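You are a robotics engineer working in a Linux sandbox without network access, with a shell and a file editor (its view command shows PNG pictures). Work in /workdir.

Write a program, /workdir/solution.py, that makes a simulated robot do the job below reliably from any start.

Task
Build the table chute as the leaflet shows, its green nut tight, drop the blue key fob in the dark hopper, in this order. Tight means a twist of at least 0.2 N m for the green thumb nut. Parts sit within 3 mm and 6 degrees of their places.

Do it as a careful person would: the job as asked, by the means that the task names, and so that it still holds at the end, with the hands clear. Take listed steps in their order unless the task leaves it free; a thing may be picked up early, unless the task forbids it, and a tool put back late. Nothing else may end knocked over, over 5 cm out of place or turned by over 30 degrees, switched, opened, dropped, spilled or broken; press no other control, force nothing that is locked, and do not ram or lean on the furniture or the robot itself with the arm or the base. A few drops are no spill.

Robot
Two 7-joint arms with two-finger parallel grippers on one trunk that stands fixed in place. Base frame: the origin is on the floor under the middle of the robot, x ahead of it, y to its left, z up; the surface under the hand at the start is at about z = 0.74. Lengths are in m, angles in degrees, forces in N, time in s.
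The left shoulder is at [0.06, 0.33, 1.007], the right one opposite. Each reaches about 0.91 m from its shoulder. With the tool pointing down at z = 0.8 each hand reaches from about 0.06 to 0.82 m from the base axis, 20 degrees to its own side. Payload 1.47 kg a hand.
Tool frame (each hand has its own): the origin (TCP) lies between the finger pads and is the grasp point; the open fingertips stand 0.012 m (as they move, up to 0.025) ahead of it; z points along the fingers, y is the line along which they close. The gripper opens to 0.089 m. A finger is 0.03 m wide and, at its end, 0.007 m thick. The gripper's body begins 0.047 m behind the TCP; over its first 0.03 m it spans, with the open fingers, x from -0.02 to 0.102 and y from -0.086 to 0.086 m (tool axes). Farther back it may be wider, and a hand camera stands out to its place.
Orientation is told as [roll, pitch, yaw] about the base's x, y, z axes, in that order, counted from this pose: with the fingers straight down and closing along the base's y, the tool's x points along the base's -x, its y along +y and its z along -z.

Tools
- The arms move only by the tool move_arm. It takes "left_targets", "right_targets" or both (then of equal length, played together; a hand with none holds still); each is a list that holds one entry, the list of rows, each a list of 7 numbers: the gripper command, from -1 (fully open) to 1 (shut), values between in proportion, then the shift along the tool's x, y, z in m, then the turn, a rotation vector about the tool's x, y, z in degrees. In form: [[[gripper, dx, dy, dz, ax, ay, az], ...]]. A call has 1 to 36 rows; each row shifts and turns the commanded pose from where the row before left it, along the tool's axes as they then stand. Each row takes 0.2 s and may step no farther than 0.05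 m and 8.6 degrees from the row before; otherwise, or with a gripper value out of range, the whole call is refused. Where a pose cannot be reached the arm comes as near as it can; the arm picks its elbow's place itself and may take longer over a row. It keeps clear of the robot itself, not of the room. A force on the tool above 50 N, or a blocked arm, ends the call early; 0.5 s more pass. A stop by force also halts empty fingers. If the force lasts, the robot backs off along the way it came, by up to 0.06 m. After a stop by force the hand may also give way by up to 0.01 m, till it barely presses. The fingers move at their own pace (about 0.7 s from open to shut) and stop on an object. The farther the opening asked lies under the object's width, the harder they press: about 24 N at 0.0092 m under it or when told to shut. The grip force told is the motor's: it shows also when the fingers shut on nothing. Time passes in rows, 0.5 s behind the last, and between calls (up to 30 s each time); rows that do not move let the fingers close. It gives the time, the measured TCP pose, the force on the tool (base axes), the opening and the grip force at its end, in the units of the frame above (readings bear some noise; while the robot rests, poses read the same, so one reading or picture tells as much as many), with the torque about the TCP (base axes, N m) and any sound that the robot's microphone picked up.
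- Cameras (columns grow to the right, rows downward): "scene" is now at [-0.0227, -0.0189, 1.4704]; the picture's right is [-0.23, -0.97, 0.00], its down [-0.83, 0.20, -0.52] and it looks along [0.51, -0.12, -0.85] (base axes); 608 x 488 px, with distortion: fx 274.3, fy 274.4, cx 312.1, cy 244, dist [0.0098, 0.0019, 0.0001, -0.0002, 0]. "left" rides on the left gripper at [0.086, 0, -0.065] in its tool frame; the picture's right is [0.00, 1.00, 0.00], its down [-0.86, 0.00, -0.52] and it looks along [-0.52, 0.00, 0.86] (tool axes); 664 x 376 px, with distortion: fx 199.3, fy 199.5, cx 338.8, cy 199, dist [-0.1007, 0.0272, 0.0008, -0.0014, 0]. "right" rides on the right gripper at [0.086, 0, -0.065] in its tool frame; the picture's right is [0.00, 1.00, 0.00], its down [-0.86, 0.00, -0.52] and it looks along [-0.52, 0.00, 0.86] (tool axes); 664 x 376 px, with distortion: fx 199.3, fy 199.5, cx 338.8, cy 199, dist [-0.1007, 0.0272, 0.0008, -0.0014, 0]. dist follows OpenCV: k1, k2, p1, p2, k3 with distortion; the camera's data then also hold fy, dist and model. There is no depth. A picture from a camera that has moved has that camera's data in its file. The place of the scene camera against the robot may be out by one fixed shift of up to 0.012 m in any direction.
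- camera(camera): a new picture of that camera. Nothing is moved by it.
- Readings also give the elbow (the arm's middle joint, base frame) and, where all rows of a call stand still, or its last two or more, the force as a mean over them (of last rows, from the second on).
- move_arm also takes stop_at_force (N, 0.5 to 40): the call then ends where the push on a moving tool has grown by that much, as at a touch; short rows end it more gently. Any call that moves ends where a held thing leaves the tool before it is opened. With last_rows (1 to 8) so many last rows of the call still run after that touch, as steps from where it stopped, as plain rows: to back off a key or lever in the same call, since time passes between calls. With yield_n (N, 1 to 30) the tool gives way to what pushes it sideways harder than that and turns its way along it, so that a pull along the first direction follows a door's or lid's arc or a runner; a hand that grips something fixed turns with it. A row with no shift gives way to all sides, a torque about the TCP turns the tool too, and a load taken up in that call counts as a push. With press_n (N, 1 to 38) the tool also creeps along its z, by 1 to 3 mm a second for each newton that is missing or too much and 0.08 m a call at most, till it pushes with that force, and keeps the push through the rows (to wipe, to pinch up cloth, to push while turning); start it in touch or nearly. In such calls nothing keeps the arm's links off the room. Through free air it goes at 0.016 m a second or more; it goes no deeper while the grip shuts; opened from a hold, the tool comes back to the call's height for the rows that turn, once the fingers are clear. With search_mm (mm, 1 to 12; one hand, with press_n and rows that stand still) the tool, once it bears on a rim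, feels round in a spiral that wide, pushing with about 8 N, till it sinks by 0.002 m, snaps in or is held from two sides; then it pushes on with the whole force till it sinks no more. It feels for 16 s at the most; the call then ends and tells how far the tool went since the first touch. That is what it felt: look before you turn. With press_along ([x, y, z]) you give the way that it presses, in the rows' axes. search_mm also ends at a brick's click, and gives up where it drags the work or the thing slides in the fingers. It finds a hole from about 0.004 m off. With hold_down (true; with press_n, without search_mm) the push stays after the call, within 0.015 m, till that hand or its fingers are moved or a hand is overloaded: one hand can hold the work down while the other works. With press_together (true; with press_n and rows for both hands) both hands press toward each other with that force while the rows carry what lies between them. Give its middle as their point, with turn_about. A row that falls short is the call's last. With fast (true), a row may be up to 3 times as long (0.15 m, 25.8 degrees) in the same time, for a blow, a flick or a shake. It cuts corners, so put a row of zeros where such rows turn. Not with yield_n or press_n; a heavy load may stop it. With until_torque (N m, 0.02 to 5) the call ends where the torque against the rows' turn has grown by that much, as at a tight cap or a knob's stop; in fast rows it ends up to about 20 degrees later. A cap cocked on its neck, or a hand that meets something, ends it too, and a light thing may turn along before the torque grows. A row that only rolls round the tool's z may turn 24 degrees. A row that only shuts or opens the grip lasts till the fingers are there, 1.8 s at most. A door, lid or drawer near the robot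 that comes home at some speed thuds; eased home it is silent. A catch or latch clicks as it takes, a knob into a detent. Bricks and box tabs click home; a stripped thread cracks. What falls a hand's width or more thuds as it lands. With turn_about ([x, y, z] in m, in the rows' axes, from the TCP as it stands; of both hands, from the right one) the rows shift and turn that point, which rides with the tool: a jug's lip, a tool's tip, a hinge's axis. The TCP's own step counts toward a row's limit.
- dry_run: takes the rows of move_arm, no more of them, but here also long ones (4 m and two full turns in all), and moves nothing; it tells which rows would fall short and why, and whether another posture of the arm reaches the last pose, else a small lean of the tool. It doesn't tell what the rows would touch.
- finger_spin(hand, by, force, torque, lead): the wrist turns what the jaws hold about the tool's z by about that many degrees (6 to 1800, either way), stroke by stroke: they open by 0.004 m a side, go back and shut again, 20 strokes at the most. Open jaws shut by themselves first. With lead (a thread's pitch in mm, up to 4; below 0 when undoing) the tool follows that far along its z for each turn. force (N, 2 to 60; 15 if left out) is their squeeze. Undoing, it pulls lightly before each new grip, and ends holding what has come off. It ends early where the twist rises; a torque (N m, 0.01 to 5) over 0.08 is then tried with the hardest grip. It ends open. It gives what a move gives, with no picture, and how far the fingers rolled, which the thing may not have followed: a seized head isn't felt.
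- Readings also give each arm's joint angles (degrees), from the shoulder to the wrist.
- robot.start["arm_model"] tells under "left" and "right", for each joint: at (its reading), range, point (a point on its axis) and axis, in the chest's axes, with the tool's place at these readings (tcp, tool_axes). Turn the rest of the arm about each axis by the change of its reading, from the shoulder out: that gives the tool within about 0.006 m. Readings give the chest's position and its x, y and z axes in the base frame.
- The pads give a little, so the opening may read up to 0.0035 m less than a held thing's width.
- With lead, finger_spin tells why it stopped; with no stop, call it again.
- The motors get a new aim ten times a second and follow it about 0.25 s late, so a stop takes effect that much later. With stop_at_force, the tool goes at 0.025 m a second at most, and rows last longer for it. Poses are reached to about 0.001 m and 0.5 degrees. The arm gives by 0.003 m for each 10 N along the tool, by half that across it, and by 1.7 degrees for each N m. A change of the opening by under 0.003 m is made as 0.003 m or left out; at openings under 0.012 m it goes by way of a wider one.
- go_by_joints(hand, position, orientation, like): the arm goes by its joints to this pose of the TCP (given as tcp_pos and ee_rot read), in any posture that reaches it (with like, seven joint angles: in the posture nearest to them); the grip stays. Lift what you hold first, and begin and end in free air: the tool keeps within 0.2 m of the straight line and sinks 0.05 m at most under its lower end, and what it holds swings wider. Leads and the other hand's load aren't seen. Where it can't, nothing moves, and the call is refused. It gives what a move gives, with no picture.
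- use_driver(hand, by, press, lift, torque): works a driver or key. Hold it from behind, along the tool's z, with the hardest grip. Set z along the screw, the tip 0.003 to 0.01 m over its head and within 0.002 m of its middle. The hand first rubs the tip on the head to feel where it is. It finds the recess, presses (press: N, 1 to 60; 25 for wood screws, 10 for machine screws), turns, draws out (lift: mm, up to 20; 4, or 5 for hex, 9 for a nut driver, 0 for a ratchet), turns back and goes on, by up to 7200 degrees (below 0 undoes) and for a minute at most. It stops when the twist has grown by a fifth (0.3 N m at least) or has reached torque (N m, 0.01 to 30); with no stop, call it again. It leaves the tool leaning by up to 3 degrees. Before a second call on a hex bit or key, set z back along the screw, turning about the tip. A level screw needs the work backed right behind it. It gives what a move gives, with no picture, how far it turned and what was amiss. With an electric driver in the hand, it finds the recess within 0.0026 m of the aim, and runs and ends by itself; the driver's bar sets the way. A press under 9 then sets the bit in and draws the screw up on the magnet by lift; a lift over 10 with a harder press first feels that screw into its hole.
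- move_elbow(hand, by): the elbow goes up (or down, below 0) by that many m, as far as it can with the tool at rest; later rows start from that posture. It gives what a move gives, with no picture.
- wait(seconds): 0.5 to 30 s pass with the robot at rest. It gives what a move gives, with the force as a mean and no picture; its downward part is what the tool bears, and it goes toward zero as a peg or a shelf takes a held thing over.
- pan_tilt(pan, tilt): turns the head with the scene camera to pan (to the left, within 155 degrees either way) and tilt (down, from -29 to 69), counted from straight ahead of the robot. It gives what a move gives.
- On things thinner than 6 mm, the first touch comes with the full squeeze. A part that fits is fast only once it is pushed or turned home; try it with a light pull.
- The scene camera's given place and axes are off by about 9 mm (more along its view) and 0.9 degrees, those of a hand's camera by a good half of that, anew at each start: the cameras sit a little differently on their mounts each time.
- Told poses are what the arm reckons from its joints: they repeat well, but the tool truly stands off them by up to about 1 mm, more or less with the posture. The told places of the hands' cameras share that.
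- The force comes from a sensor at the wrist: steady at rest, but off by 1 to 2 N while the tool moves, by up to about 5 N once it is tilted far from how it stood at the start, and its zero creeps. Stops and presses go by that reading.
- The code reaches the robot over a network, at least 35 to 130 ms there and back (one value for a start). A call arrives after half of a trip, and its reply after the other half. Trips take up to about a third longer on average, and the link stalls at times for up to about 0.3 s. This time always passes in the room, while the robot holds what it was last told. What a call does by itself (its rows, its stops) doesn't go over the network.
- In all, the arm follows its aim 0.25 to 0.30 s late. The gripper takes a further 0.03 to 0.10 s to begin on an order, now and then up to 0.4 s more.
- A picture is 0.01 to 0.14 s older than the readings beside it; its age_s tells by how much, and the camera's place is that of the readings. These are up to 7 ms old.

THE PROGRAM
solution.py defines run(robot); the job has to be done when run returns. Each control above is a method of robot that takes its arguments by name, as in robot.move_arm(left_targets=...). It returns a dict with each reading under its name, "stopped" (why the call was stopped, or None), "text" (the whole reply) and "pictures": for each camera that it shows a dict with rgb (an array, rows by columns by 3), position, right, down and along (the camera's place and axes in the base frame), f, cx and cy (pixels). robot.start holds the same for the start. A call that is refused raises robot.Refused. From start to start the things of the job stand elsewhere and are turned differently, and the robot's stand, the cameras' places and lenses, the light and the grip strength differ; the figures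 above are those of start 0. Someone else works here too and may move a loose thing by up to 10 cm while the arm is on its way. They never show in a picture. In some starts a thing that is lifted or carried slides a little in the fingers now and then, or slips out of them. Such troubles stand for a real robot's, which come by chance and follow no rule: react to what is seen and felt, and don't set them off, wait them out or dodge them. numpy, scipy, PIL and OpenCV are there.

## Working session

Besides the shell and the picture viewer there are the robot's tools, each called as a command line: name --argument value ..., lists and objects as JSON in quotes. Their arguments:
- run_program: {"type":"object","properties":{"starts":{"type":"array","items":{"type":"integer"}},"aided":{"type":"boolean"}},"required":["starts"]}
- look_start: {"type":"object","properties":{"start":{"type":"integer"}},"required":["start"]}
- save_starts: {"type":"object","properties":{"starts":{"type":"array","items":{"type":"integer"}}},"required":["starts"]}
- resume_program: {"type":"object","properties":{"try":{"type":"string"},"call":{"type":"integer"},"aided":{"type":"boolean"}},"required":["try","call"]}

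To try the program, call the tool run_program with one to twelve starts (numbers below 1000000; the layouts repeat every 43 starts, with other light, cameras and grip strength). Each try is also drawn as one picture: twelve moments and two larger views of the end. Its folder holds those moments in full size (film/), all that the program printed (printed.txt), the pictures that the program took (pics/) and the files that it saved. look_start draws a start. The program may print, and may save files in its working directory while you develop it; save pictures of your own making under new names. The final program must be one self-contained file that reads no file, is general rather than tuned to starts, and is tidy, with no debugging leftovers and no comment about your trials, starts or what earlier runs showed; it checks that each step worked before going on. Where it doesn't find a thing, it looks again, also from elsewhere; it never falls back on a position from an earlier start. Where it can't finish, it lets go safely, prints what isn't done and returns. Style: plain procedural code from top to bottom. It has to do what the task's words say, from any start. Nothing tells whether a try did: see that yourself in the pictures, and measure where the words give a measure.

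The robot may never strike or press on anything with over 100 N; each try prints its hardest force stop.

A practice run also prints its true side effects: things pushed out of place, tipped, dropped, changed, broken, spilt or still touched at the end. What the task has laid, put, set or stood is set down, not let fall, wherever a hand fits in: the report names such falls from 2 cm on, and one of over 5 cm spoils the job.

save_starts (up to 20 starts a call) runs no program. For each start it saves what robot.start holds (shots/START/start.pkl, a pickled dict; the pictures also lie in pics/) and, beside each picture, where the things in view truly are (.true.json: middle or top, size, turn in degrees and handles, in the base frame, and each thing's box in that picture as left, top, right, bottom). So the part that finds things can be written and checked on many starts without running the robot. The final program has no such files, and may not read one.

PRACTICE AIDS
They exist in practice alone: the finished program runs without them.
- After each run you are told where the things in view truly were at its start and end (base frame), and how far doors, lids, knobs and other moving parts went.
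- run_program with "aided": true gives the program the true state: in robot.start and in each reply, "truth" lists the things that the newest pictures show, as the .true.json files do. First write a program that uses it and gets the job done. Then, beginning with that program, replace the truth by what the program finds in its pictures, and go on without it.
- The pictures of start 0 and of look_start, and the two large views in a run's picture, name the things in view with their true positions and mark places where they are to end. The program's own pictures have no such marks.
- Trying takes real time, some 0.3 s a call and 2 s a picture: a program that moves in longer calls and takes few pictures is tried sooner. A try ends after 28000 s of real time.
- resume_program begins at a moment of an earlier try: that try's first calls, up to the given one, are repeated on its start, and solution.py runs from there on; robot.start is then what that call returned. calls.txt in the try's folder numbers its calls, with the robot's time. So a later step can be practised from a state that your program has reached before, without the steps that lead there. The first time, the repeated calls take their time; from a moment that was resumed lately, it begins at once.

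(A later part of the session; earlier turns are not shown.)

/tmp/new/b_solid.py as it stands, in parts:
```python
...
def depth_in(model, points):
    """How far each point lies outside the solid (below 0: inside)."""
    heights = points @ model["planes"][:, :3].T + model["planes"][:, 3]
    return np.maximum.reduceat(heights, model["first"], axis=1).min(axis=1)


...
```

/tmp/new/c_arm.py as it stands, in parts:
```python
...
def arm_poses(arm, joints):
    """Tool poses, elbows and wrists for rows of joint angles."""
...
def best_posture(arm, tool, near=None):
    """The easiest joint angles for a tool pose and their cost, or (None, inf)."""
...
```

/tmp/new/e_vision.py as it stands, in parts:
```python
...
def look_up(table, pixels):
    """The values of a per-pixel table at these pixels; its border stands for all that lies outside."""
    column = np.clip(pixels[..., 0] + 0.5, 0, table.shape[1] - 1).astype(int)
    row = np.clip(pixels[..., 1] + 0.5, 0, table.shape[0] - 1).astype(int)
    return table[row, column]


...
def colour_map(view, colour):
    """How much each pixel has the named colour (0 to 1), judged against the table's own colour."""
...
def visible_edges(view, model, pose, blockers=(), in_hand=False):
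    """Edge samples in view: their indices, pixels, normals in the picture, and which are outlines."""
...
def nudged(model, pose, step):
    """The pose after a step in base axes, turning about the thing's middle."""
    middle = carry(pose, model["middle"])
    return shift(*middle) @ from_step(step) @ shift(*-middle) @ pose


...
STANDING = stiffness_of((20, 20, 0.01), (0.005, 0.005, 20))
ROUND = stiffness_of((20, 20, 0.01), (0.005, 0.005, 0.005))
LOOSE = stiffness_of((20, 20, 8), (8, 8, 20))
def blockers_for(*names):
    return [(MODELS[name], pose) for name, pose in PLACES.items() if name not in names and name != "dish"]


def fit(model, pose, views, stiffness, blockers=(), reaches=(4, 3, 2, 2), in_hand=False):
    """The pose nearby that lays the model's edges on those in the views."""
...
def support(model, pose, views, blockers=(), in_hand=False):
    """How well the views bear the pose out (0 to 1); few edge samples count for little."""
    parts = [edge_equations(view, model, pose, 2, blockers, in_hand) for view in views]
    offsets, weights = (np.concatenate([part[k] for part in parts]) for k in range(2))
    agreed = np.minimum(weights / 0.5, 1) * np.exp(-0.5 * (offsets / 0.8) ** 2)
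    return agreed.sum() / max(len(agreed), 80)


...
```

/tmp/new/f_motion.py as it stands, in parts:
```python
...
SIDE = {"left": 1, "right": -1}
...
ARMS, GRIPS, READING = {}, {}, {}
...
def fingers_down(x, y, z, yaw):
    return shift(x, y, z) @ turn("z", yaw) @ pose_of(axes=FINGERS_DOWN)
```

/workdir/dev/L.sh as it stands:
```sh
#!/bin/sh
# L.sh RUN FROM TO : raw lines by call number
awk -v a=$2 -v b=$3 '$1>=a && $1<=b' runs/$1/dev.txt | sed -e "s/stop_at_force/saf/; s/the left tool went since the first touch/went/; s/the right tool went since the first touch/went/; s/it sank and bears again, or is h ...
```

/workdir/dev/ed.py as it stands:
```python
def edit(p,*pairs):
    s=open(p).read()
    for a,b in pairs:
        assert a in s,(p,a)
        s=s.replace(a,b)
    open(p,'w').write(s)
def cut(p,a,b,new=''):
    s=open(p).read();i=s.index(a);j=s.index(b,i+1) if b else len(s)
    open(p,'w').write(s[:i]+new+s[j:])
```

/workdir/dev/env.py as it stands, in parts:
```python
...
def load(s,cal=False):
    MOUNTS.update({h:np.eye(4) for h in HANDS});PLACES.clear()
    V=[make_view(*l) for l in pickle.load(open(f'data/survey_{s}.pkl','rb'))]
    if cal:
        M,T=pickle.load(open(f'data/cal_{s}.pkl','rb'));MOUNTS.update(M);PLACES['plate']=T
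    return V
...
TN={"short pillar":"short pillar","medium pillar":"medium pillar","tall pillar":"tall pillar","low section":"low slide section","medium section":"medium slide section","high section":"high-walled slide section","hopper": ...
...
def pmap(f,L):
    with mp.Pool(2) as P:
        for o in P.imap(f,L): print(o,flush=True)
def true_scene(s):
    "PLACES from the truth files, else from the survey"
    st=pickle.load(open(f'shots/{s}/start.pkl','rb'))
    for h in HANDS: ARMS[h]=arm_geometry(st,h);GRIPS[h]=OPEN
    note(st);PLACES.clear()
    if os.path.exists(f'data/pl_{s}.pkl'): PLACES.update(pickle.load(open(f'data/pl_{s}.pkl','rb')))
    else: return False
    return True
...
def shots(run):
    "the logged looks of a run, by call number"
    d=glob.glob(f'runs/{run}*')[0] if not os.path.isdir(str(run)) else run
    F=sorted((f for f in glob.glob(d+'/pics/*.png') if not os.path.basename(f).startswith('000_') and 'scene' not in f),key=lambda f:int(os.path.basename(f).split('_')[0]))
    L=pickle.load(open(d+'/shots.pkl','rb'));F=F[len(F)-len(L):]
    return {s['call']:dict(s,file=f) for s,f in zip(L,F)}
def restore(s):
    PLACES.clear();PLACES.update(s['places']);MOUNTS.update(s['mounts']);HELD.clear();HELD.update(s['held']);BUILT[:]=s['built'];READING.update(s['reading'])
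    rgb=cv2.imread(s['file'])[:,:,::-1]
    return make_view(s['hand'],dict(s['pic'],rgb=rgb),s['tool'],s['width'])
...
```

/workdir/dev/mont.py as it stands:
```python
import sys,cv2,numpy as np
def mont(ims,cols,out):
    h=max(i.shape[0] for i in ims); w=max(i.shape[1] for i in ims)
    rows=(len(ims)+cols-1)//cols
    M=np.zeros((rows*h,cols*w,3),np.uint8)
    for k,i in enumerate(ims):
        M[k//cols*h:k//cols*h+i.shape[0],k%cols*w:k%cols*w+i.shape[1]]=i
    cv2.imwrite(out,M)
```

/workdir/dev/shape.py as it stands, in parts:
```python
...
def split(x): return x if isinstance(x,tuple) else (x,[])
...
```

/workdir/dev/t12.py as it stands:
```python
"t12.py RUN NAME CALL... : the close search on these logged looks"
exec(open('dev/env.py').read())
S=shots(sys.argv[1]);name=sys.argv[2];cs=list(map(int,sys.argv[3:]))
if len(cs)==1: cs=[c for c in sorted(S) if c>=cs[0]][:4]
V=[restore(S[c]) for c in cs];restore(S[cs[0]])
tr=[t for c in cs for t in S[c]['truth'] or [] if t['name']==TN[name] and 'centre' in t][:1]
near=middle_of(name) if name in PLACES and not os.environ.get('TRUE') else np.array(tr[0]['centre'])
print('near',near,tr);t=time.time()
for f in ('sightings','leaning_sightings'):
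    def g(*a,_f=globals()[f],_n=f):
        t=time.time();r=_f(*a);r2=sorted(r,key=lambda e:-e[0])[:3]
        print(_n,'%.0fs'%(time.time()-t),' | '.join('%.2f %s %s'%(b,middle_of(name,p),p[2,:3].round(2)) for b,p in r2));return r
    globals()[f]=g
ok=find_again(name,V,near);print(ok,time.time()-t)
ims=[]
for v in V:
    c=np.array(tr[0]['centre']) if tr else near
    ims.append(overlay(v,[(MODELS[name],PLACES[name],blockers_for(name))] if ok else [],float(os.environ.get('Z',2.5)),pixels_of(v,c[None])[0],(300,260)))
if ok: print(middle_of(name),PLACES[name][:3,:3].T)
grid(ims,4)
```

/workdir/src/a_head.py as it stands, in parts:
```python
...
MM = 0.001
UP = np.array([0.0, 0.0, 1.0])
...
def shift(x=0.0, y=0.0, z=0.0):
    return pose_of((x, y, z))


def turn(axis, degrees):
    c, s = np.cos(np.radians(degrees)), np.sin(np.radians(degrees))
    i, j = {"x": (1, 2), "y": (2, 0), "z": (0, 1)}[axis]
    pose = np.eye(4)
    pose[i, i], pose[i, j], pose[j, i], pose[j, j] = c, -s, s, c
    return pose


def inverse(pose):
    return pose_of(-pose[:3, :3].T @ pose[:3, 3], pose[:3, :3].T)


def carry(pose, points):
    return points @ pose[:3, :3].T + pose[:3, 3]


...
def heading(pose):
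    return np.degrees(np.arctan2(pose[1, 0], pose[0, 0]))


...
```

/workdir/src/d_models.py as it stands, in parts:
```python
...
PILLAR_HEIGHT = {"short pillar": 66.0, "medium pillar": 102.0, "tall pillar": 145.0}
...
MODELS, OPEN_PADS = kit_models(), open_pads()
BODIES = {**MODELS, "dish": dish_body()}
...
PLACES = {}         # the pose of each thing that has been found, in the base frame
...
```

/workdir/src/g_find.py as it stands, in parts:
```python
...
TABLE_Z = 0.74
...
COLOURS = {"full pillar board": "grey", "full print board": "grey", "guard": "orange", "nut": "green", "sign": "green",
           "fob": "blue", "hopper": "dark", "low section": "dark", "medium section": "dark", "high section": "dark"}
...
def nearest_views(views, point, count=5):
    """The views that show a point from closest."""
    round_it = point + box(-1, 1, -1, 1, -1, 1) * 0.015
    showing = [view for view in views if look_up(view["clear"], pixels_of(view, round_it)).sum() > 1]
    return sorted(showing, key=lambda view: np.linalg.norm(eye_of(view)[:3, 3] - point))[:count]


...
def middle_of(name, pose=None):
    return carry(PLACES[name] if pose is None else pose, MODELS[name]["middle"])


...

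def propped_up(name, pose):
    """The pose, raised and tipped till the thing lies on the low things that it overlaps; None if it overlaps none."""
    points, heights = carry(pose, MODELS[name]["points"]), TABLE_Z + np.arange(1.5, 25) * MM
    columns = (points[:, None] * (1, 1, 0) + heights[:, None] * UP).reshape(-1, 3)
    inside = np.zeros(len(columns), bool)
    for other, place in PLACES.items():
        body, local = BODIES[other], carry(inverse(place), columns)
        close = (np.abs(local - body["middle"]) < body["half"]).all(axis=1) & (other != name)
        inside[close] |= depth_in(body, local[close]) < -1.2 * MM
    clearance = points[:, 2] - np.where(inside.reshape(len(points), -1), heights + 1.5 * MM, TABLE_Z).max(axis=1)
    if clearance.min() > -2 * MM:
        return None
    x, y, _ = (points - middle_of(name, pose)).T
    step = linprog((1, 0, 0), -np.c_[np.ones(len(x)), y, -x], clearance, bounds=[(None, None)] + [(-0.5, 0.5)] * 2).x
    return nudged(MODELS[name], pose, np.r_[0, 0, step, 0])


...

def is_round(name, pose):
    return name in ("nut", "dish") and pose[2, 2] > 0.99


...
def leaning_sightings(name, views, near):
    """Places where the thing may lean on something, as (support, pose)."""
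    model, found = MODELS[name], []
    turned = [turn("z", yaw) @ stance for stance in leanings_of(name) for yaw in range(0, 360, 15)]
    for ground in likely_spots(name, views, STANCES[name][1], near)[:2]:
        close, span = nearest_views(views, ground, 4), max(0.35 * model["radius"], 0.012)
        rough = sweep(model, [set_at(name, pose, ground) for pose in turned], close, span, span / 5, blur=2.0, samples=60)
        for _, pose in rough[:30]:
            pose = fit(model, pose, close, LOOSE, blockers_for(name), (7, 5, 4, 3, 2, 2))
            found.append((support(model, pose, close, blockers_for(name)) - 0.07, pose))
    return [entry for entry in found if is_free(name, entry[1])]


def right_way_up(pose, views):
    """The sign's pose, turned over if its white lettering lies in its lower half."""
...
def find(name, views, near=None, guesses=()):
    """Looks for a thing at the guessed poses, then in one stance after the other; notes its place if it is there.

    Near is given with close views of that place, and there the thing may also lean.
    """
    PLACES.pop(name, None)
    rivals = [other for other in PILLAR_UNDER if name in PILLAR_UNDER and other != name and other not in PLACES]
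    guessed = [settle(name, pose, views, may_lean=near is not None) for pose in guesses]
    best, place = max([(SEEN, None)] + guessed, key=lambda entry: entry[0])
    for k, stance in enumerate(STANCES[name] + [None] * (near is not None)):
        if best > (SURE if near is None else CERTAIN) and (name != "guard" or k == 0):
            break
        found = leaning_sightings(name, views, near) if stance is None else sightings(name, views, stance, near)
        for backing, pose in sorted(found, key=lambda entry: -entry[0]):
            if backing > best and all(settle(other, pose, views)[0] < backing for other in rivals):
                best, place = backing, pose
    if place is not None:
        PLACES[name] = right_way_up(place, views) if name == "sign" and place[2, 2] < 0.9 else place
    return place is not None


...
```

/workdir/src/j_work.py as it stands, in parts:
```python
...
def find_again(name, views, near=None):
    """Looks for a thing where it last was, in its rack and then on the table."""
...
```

View /workdir/view/a.png

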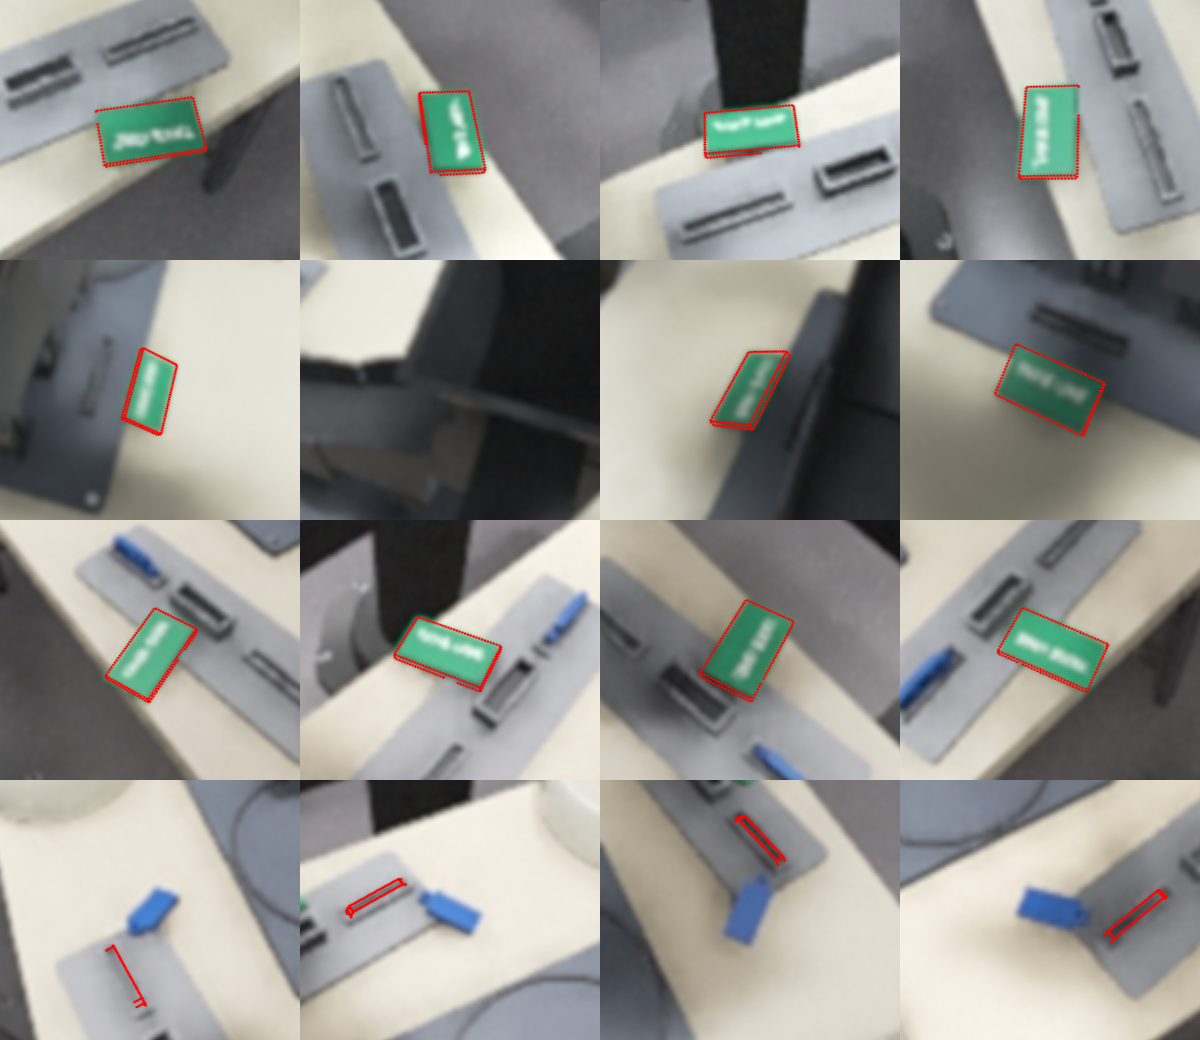

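```bash
cd /workdir && python3 - <<'E'
import sys;sys.path.insert(0,'dev')
from ed import *
cut('src/g_find.py','def propped_up(','def is_round','''def clearances(name, pose):
    """How high each edge sample of a thing lies over the table or over the low things under it."""
    points, heights = carry(pose, MODELS[name]["points"]), TABLE_Z + np.arange(1, 25) * MM
    columns = (points[:, None] * (1, 1, 0) + heights[:, None] * UP).reshape(-1, 3)
    inside = np.zeros(len(columns), bool)
    for other, place in PLACES.items():
        body, local = BODIES[other], carry(inverse(place), columns)
        close = (np.abs(local - body["middle"]) < body["half"]).all(axis=1) & (other != name)
        inside[close] |= depth_in(body, local[close]) < -0.9 * MM
    return points[:, 2] - np.where(inside.reshape(len(points), -1), heights + MM, TABLE_Z).max(axis=1)


def rested(name, pose):
    """The pose nearby in which a thing lies lowest on what is under it."""
    x, y, _ = (carry(pose, MODELS[name]["points"]) - middle_of(name, pose)).T
    step = linprog((1, 0, 0), -np.c_[np.ones(len(x)), y, -x], clearances(name, pose),
                   bounds=[(None, None), (-0.5, 0.5), (-0.5, 0.5)]).x
    return nudged(MODELS[name], pose, np.r_[0, 0, step, 0])


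def doubt_about(name, pose, views):
    """What speaks against a pose besides its edges: that it is sunk in something, or lacks the thing's bright colour."""
    doubt = 0.2 * (clearances(name, pose).min() < -3 * MM)
    if COLOURS.get(name) in ("green", "blue", "orange"):
        outlines = [(view, visible_edges(view, MODELS[name], pose)[1]) for view in views]
        shares = [look_up(colour_map(view, COLOURS[name]), 0.7 * pixels + 0.3 * pixels.mean(axis=0)).mean()
                  for view, pixels in outlines if len(pixels)]
        doubt += max(0.5 - max(shares, default=0), 0)
    return doubt


def settle(name, pose, views, reaches=(5, 3, 2, 2), may_lean=False):
    """Fits a thing at its present height and tilt, and propped up or freely if it may lean; gives (support, pose)."""
    model, blockers = MODELS[name], blockers_for(name)
    views = nearest_views(views, middle_of(name, pose))
    if not views:
        return 0.0, pose
    pose = fit(model, pose, views, ROUND if is_round(name, pose) else STANDING, blockers, reaches)
    options = [(0, pose)]
    if may_lean and clearances(name, pose).min() < -2 * MM:
        for _ in range(2):
            pose = fit(model, rested(name, pose), views, STANDING, blockers, reaches)
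        options.append((0, pose))
    if may_lean or name in ("guard", "dish"):
        options.append((0.02 if name in ("guard", "dish") else 0.07, fit(model, pose, views, LOOSE, blockers, reaches[:2] + reaches)))
    return max(((support(model, pose, views, blockers) - doubt - (may_lean and doubt_about(name, pose, views)), pose)
                for doubt, pose in options), key=lambda entry: entry[0])


''')
edit('src/g_find.py',("found.append((support(model, pose, close, blockers_for(name)) - 0.07, pose))","found.append((support(model, pose, close, blockers_for(name)) - 0.07 - doubt_about(name, pose, close), pose))"))
E
cat > dev/t13.py <<'E'
"t13.py RUN... : every logged close search of these runs, redone"
exec(open('dev/env.py').read());import re
def cases(run):
    L=open(glob.glob('runs/%s/dev.txt'%run)[0]).read().split('\n');o=[];name=None;looks=[]
    for l in L:
        m=re.search(r'  search_for +(.*\S)',l)
        if m: name=m[1];looks=[]
        if '.look' in l: looks.append(int(l.split()[0]))
        if '= search_near' in l: o.append((run,name,looks[-4:]));looks=[]
    return o
def one(c):
    run,name,cs=c;S=shots('runs/'+run);V=[restore(S[k]) for k in cs];restore(S[cs[0]])
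    tr=[t for k in cs for t in S[k]['truth'] or [] if t['name']==TN[name] and 'centre' in t][:1]
    if not tr: return '%s no truth'%(c,)
    tr=tr[0];near=middle_of(name) if name in PLACES else np.array(tr['centre']);t=time.time()
    ok=find_again(name,V,near)
    if not ok: return '%s %s %d NOT FOUND'%(run,name,cs[0])
    P=PLACES[name];a=P[2,1] if name=='fob' else P[2,2]
    return '%s %-14s %d err %s tilt %.0f true %d sup %.2f t%.0f'%(run[4:],name,cs[0],((middle_of(name)-tr['centre'])*1000).round(1),np.degrees(np.arccos(np.clip(a,-1,1))),tr['tilt'],settle(name,P,V)[0],time.time()-t)
pmap(one,[c for r in sys.argv[1:] if r[0]=='0' for c in cases(r) if not os.environ.get('W') or re.search(os.environ['W'],c[1])])
E
time python3 dev/t13.py 018_start2 018_start5 018_start11 018_start14
```

```text
start2 short pillar   59 err [-1.   1.6 -0.1] tilt 90 true 90 sup 0.71 t13
start2 medium pillar  107 err [-0.1  1.7 -0.1] tilt 90 true 90 sup 0.76 t11
start2 tall pillar    151 err [-15.    5.8   0.2] tilt 90 true 90 sup 0.69 t27
start2 low section    221 err [0.2 0.9 0.1] tilt 0 true 0 sup 0.81 t3
start2 medium section 263 err [0.2 2.3 0.6] tilt 0 true 0 sup 0.76 t3
start2 high section   309 err [-0.6  1.3  0.4] tilt 0 true 0 sup 0.69 t42
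start2 high section   331 err [-1.5 -0.   0.5] tilt 90 true 90 sup 0.76 t31
start2 high section   354 err [-1.  -0.2 -0.2] tilt 90 true 90 sup 0.78 t21
start2 hopper         420 err [-1.6 -0.4  0. ] tilt 0 true 0 sup 0.65 t27
start2 nut            463 err [-1.1  0.4 -0.5] tilt 0 true 0 sup 0.91 t0
start2 guard          568 err [-1.2 -0.1  1.2] tilt 97 true 98 sup 0.76 t11
start2 sign           670 err [-0.8  0.8  0.5] tilt 111 true 107 sup 0.81 t5
start2 fob            744 err [-1.6 -0.8 -0.2] tilt 180 true 0 sup 0.74 t5
start5 short pillar   58 err [-1.1 -0.2 -0.1] tilt 90 true 90 sup 0.69 t17
start5 medium pillar  110 err [-0.7 -0.7  0. ] tilt 0 true 0 sup 0.54 t22
018_start5 tall pillar 155 NOT FOUND
('018_start5', 'low section', [200, 202, 204, 206]) no truth
('018_start5', 'medium section', [244, 246, 248, 250]) no truth
('018_start5', 'high section', [287, 289, 291, 293]) no truth
start5 high section   350 err [-0.4  0.2  0.4] tilt 0 true 0 sup 0.64 t15
start5 hopper         392 err [-1.6 -1.8 -0. ] tilt 0 true 0 sup 0.61 t25
start5 hopper         413 err [-0.7 -1.2 -0. ] tilt 0 true 0 sup 0.65 t22
start5 nut            454 err [-1.  -1.8 -0.4] tilt 90 true 90 sup 0.88 t1
start5 guard          474 err [-2.3 -1.2 -1.7] tilt 83 true 81 sup 0.81 t11
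start5 sign           528 err [-0.4 -2.3 -0.1] tilt 92 true 92 sup 0.84 t2
start5 fob            548 err [-1.1 -2.3 -1.1] tilt 169 true 166 sup 0.69 t6
start11 short pillar   94 err [-0.3  1.8 -0.1] tilt 90 true 90 sup 0.68 t15
start11 medium pillar  157 err [-2.2  1.1 -0.9] tilt 73 true 71 sup 0.73 t23
start11 medium pillar  171 err [-0.6  1.9  0.1] tilt 73 true 71 sup 0.80 t22
start11 tall pillar    290 err [-0.4  1.9 -0.1] tilt 90 true 90 sup 0.78 t16
start11 low section    336 err [0.5 1.1 0.1] tilt 0 true 0 sup 0.81 t3
start11 medium section 383 err [-0.1  1.  -0.6] tilt 90 true 90 sup 0.80 t16
start11 high section   428 err [-0.4  0.5  0.4] tilt 0 true 0 sup 0.71 t16
start11 hopper         470 err [-0.6 -0.2  0.7] tilt 8 true 8 sup 0.63 t28
start11 nut            523 err [-0.8 -1.2 -0.5] tilt 0 true 0 sup 0.90 t0
start11 nut            552 err [-1.2 -0.2 -0.5] tilt 0 true 0 sup 0.89 t0
start11 guard          656 err [-1.2 -0.4 -0.1] tilt 79 true 77 sup 0.77 t13
start11 sign           717 err [-0.9 -0.7  0.4] tilt 90 true 90 sup 0.94 t2
start11 fob            798 err [-1.  -0.5  0.3] tilt 90 true 90 sup 0.66 t6
start14 short pillar   59 err [-0.2  2.  -0. ] tilt 0 true 0 sup 0.65 t16
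start14 medium pillar  110 err [-0.5  1.  -0.7] tilt 86 true 87 sup 0.63 t21
start14 medium pillar  131 err [-1.4  2.5  3.5] tilt 83 true 87 sup 0.56 t21
start14 tall pillar    197 err [ 0.1  1.5 -0.1] tilt 90 true 90 sup 0.68 t24
start14 low section    257 err [-0.2  0.4  0.1] tilt 0 true 0 sup 0.62 t15
start14 medium section 304 err [-0.5  1.1  0.6] tilt 0 true 0 sup 0.62 t14
start14 high section   360 err [ 0.6  0.6 -0.2] tilt 90 true 90 sup 0.68 t14
start14 high section   395 err [0.4 1.2 0.4] tilt 0 true 0 sup 0.55 t15
start14 hopper         437 err [-0.7  0.1 -0.7] tilt 5 true 5 sup 0.60 t30
start14 nut            506 err [-0.7  0.1 -0.5] tilt 0 true 0 sup 0.91 t0
start14 guard          670 err [-1.1 -0.5 -0.8] tilt 83 true 81 sup 0.84 t12
start14 sign           712 err [-0.   0.4  0.6] tilt 98 true 99 sup 0.82 t3
start14 sign           763 err [-0.1  0.9  1.6] tilt 63 true 72 sup 0.82 t3
start14 fob            787 err [-1.3 -0.2 -0.2] tilt 180 true 0 sup 0.68 t6
real	5m54.781s
user	11m36.322s
sys	0m1.440s
```

```bash
cd /workdir && dev/L.sh 018_start5 150 163 150 | grep -v " mv\| gj"; i=0; for a in "018_start2|tall pillar|151" "018_start5|tall pillar|155" "018_start14|medium pillar|131"; do IFS='|' read r n c <<< "$a"; Z=1.5 python3 dev/t12.py $r "$n" $c | grep -v "^ \[" | cut -c1-220; cp view/a.png view/b$((++i)).png; done; python3 - <<'E'
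import cv2,numpy as np
cv2.imwrite('view/a.png',np.vstack([cv2.imread('view/b%d.png'%i) for i in (1,2,3)]))
E
```

```text
 150 309.9 = take held 
 150 309.9 put <tall pillar left c0.3 w20 tilt 0/0 cam 90/180 open 40/40>
 150 309.9 INJECT tall pillar
 151 309.9 #MOVED medium slide section [0.512, 0.312, 0.777] -81.0 -> [0.474, 0.323, 0.777] -64.0 0
 151 309.9 #SLID tall pillar [-69.2 21.3 198.6] gravity [-0. -0. 1.] tilt 0 90
 151 309.9 #MOVED high-walled slide section [0.425, 0.27, 0.781] 83.0 -> [0.422, 0.269, 0.781] 86.0 0
 152 313.0 = put lost 
 152 313.0 search_for tall pillar
 155 317.3 .look left 
 157 320.0 .look left 
 159 322.5 .look left 
 161 325.1 .look left 
 161 325.1 = follow False sup 0.18 
 161 325.1 = follow True low section[-1.1 -0.7 -0. 0. 0. 0.1] sup 0.64 
 161 325.1 = follow True pillar board[-0.5 0.1 -0. 0. -0. 0. ] sup 0.67 
 161 325.1 = find_again True cpu10
 161 325.1 = search_near True true [590. 298. 750.] tilt 90 err [-0.8 -0.2 -0.1] tilt 90 cpu21
 161 325.1 = search_for True cpu21
 161 325.1 = next_move <tall pillar left c5.8 w20 tilt 30/60 cam -16/-90 open 40/40> cpu2
 161 325.1 take <tall pillar left c5.8 w20 tilt 30/60 cam -16/-90 open 40/40>
near [0.47  0.163 0.812] [{'name': 'tall pillar', 'centre': [0.41, 0.281, 0.75], 'size': [0.02, 0.02, 0.145], 'yaw': -106.0, 'tilt': 90, 'foot_top_z': [0.74, 0.76]}]
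sightings 7s 0.30 [0.474 0.263 0.813] [0. 0. 1.] | 0.29 [0.538 0.037 0.821] [ 0. -0.  1.] | 0.26 [0.479 0.26  0.813] [ 0. -0.  1.]
sightings 9s 0.61 [0.395 0.287 0.75 ] [-1.    0.01  0.  ] | 0.53 [0.41  0.286 0.75 ] [-1.  0.  0.] | 0.48 [0.409 0.284 0.75 ] [-1.  0. -0.]
leaning_sightings 10s 0.58 [0.409 0.282 0.754] [-0.99 -0.08  0.08] | 0.57 [0.41  0.282 0.756] [-0.99  0.09  0.11] | 0.55 [0.41  0.282 0.757] [-0.99  0.05  0.11]
True 26.558021068572998
[0.395 0.287 0.75 ] [[-0.002 -0.005 -1.   ]
near [0.662 0.294 0.812] [{'name': 'tall pillar', 'centre': [0.59, 0.298, 0.75], 'size': [0.02, 0.02, 0.145], 'yaw': -106.0, 'tilt': 90, 'foot_top_z': [0.74, 0.76]}]
sightings 7s 0.24 [0.438 0.327 0.813] [-0. -0.  1.] | 0.23 [0.674 0.251 0.816] [ 0.73 -0.12  0.67] | 0.23 [0.676 0.254 0.817] [ 0.09 -0.84  0.54]
sightings 10s 0.36 [0.586 0.296 0.765] [-0.98  0.07  0.2 ] | 0.28 [0.676 0.283 0.755] [-0.88  0.47  0.  ] | 0.28 [0.673 0.276 0.759] [-0.72  0.69 -0.06]
leaning_sightings 10s 0.32 [0.592 0.305 0.769] [-0.96  0.11  0.26] | 0.30 [0.593 0.304 0.778] [-0.87  0.29  0.41] | 0.30 [0.589 0.307 0.769] [-0.96  0.02  0.27]
False 27.242835760116577
near [0.764 0.352 0.791] [{'name': 'medium pillar', 'centre': [0.753, 0.366, 0.753], 'size': [0.02, 0.02, 0.102], 'yaw': 167.0, 'tilt': 87, 'foot_top_z': [0.74, 0.766]}]
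sightings 4s 0.24 [0.739 0.378 0.791] [0. 0. 1.] | 0.22 [0.723 0.277 0.791] [-0. -0.  1.] | 0.22 [0.738 0.374 0.791] [-0. -0.  1.]
sightings 7s 0.40 [0.755 0.369 0.753] [-0.99  0.12  0.04] | 0.39 [0.751 0.366 0.75 ] [-1. -0.  0.] | 0.31 [0.77 0.36 0.75] [-1. -0.  0.]
leaning_sightings 8s 0.47 [0.752 0.368 0.756] [-0.98  0.16  0.11] | 0.42 [0.753 0.367 0.758] [-0.98 -0.18  0.06] | 0.41 [0.751 0.372 0.761] [-0.95  0.21  0.25]
True 20.065919160842896
[0.752 0.368 0.756] [[-0.195  0.042 -0.98 ]
```

View /workdir/view/a.png

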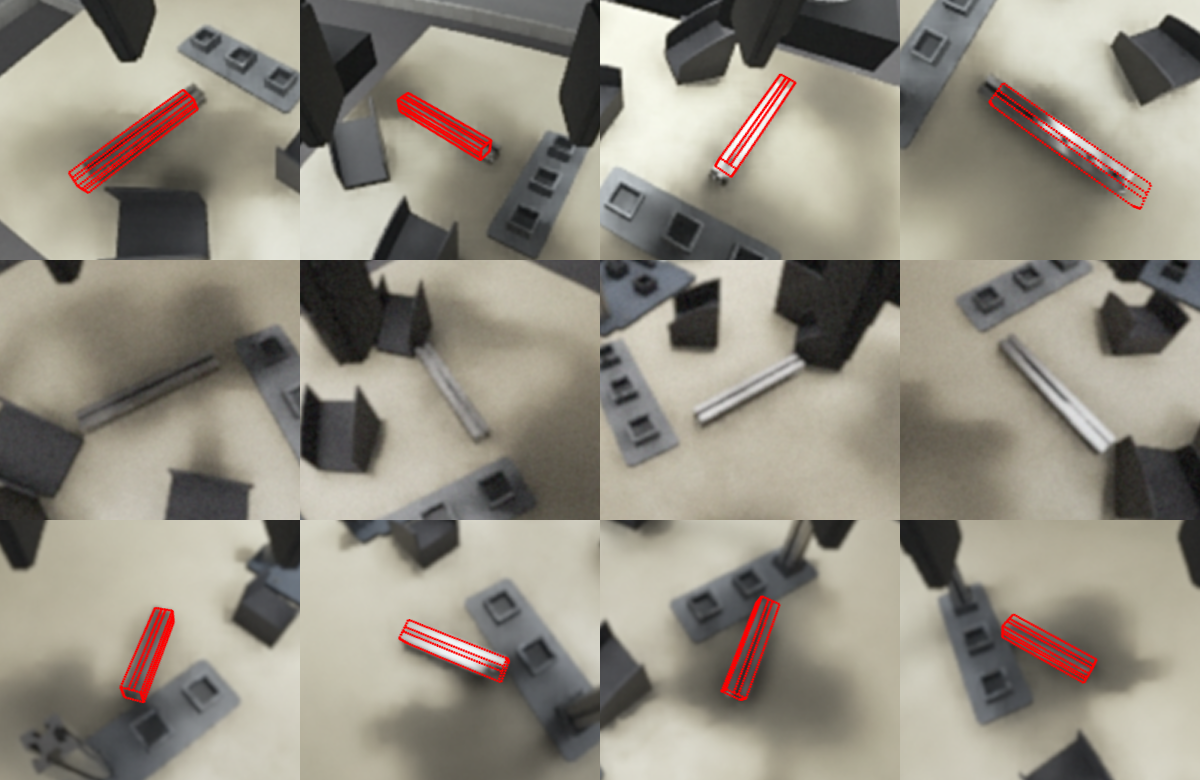

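```bash
cd /workdir && python3 - <<'E'
import sys;sys.path.insert(0,'dev')
from ed import *
edit('src/g_find.py',
("""    return points[:, 2] - np.where(inside.reshape(len(points), -1), heights + MM, TABLE_Z).max(axis=1)
""","""    gaps = points[:, 2] - np.where(inside.reshape(len(points), -1), heights + MM, TABLE_Z).max(axis=1)
    return np.maximum(gaps, np.percentile(gaps, 1.5))
"""),
("doubt = 0.2 * (clearances(name, pose).min() < -3 * MM)","doubt = min(2 * np.mean(clearances(name, pose) < -2.5 * MM), 0.2)"),
("""    if place is not None:
        PLACES[name] = right_way_up(place, views) if name == "sign" and place[2, 2] < 0.9 else place
    return place is not None
""","""    if place is None:
        return False
    if name in PILLAR_HEIGHT and abs(place[2, 2]) < 0.9:
        along = [settle(name, place @ shift(z=z * MM), views, may_lean=near is not None) for z in range(-24, 25, 6)]
        place = max([(best, place)] + along, key=lambda entry: entry[0])[1]
    PLACES[name] = right_way_up(place, views) if name == "sign" and place[2, 2] < 0.9 else place
    return True
"""))
E
W='medium pillar|tall pillar|sign|fob' python3 dev/t13.py 018_start2 018_start14; cat > /tmp/x.py <<'E'
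exec(open('dev/env.py').read())
S=shots('runs/018_start14');cs=[763,765,769,771];V=[restore(S[k]) for k in cs];restore(S[cs[0]])
find_again('sign',V,middle_of('sign'));P=PLACES['sign'];m=MODELS['sign'];b=blockers_for('sign')
print(P,clearances('sign',P).min());R=rested('sign',P);print(R[2],middle_of('sign',R));
for i in range(3):
    R=fit(m,rested('sign',R),V,STANDING,b,(5,3,2,2));print(R[2],middle_of('sign',R),support(m,R,V,b))
print(support(m,P,V,b),carry(inverse(PLACES['plate'])@R,m['corners'])*1000)
E
python3 /tmp/x.py
```

```text
start2 medium pillar  107 err [-0.2  1.7 -0.1] tilt 90 true 90 sup 0.76 t12
start2 tall pillar    151 err [-0.8  1.6  0.2] tilt 90 true 90 sup 0.80 t27
start2 sign           670 err [-0.8  0.8  0.5] tilt 111 true 107 sup 0.81 t5
start2 fob            744 err [-1.6 -0.8 -0.2] tilt 180 true 0 sup 0.74 t5
start14 medium pillar  110 err [-0.5  1.  -0.8] tilt 86 true 87 sup 0.63 t21
start14 medium pillar  131 err [0.1 2.  0.6] tilt 86 true 87 sup 0.66 t21
start14 tall pillar    197 err [ 0.1  1.5 -0.1] tilt 90 true 90 sup 0.68 t24
start14 sign           712 err [-0.1  0.4  0.5] tilt 98 true 99 sup 0.82 t2
start14 sign           763 err [-0.1  0.9  1.6] tilt 63 true 72 sup 0.82 t3
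start14 fob            787 err [-1.3 -0.2 -0.2] tilt 180 true 0 sup 0.68 t6
[[-0.007  0.461  0.887  0.534]
 [-1.    -0.019  0.002  0.097]
 [ 0.018 -0.887  0.461  0.741]
 [ 0.     0.     0.     1.   ]] -0.001626428021110568
[-0.009 -0.968  0.252  0.743] [0.549 0.097 0.747]
[-0.009 -0.967  0.253  0.743] [0.55  0.097 0.747] 0.7038284269339039
[-0.009 -0.967  0.254  0.743] [0.55  0.097 0.747] 0.700693142650419
[-0.009 -0.967  0.254  0.743] [0.55  0.097 0.747] 0.7036731344165162
0.8221444299900792 [[-106.634  191.846    5.17 ]
 [ -74.234  191.891   13.685]
 [-105.414  191.892    0.528]
 [ -73.014  191.937    9.043]
 [-106.409  131.849    4.637]
 [ -74.01   131.894   13.152]
 [-105.189  131.894   -0.005]
 [ -72.79   131.94     8.51 ]]
```

```bash
cd /workdir && cat > /tmp/x.py <<'E'
exec(open('dev/env.py').read())
true_scene(2)
o=[]
for d in glob.glob('runs/01[1-8]*'):
    if not os.path.exists(d+'/shots.pkl'): continue
    for s in pickle.load(open(d+'/shots.pkl','rb')):
        h=s['hand'];q=np.array(s['reading'][h+'_joint angles'],float);T,e,w=arm_poses(ARMS[h],q)
        P=w+np.linspace(0,1,11)[:,None]*(e-w);r=np.linalg.norm(P[:,:2],axis=1)
        o.append((r.min(),np.linalg.norm(w[0,:2]),*w[0],*e[0],SIDE[h]))
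o=np.array(sorted(o));print(len(o));print(o[:8]);print(o[np.argsort(o[:,1])][:6])
for z in (1,-1):
  for p in ((0.26,0.05,0.85),(0.27,0.06,0.85),(0.28,0.04,0.82)):
    T=fingers_down(*p,135)@turn('y',50*z);q,c=best_posture(ARMS['right'],T)
    if q is None: print(z,None);continue
    _,e,w=arm_poses(ARMS['right'],q);P=w+np.linspace(0,1,11)[:,None]*(e-w);print(z,heading(T),c,w,e,np.linalg.norm(P[:,:2],axis=1).min(),q.round())
E
python3 /tmp/x.py; dev/L.sh 018_start2 582 594 200 | grep "=\|put\|take"
```

```text
994
[[ 0.051  0.278  0.276  0.027  0.879 -0.008  0.051  1.083  1.   ]
 [ 0.052  0.306  0.306  0.006  0.911  0.01   0.051  1.096  1.   ]
 [ 0.055  0.305  0.304  0.004  0.926  0.007  0.055  1.106  1.   ]
 [ 0.059  0.304  0.304  0.004  0.94   0.005  0.059  1.116  1.   ]
 [ 0.062  0.245  0.243  0.035  0.898 -0.042  0.067  1.101  1.   ]
 [ 0.133  0.201  0.186 -0.076  0.984  0.079  0.143  1.237  1.   ]
 [ 0.14   0.236  0.218 -0.09   0.966  0.09   0.12   1.216  1.   ]
 [ 0.185  0.185  0.162  0.089  1.207  0.013  0.395  1.293  1.   ]]
[[ 0.185  0.185  0.162  0.089  1.207  0.013  0.395  1.293  1.   ]
 [ 0.133  0.201  0.186 -0.076  0.984  0.079  0.143  1.237  1.   ]
 [ 0.198  0.216  0.216  0.013  1.206  0.061  0.313  1.304  1.   ]
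 [ 0.207  0.218  0.217 -0.027  1.052  0.106 -0.258  1.292 -1.   ]
 [ 0.199  0.228  0.227 -0.017  1.071  0.111  0.237  1.285  1.   ]
 [ 0.194  0.228  0.226 -0.032  1.109  0.104  0.244  1.288  1.   ]]
1 -45.00000000000001 1.5103194603638028 [[0.132 0.128 1.06 ]] [[ 0.13  -0.169  1.248]] 0.13123806595526272 [ 59.  27.  26. 111. -46.  88. 152.]
1 -45.00000000000001 1.5394088493423608 [[0.142 0.138 1.06 ]] [[ 0.143 -0.164  1.24 ]] 0.14285930436177238 [ 56.  29.  29. 108. -49.  90. 152.]
1 -45.00000000000001 1.6659295996688086 [[0.154 0.119 1.031]] [[ 0.147 -0.164  1.238]] 0.15123154694182722 [ 55.  30.  27. 113. -50.  84. 154.]
-1 -45.00000000000001 1.534257542619493 [[ 0.332 -0.094  1.052]] [[ 0.14  -0.269  1.287]] 0.29318543744625863 [ 33.   9.   8. 136.  61.  59.  42.]
-1 -45.00000000000001 1.4848583827124449 [[ 0.342 -0.086  1.05 ]] [[ 0.156 -0.273  1.283]] 0.30274936552112686 [ 22.  12.  20. 133.  58.  57.  44.]
-1 -45.00000000000001 1.4406712045499832 [[ 0.353 -0.102  1.023]] [[ 0.179 -0.276  1.274]] 0.3215732577708644 [ 15.  16.  24. 134.  56.  55.  40.]
 583 1206.3 = take held 
 583 1206.3 put <guard right c11.8 w58 tilt 100/10 cam -90/-45 open 78/78> TABLE [361.8 -46.4 742.8]
 589 1216.4 = has_slid False held[ 0.6 -0. -0. -0. -0. 0. ] 
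 594 1225.3 = put again 
 594 1225.3 = next_move <guard right c6.5 w58 tilt 50/40 cam -45/90 open 78/78> cpu2
 594 1225.3 take <guard right c6.5 w58 tilt 50/40 cam -45/90 open 78/78>
```

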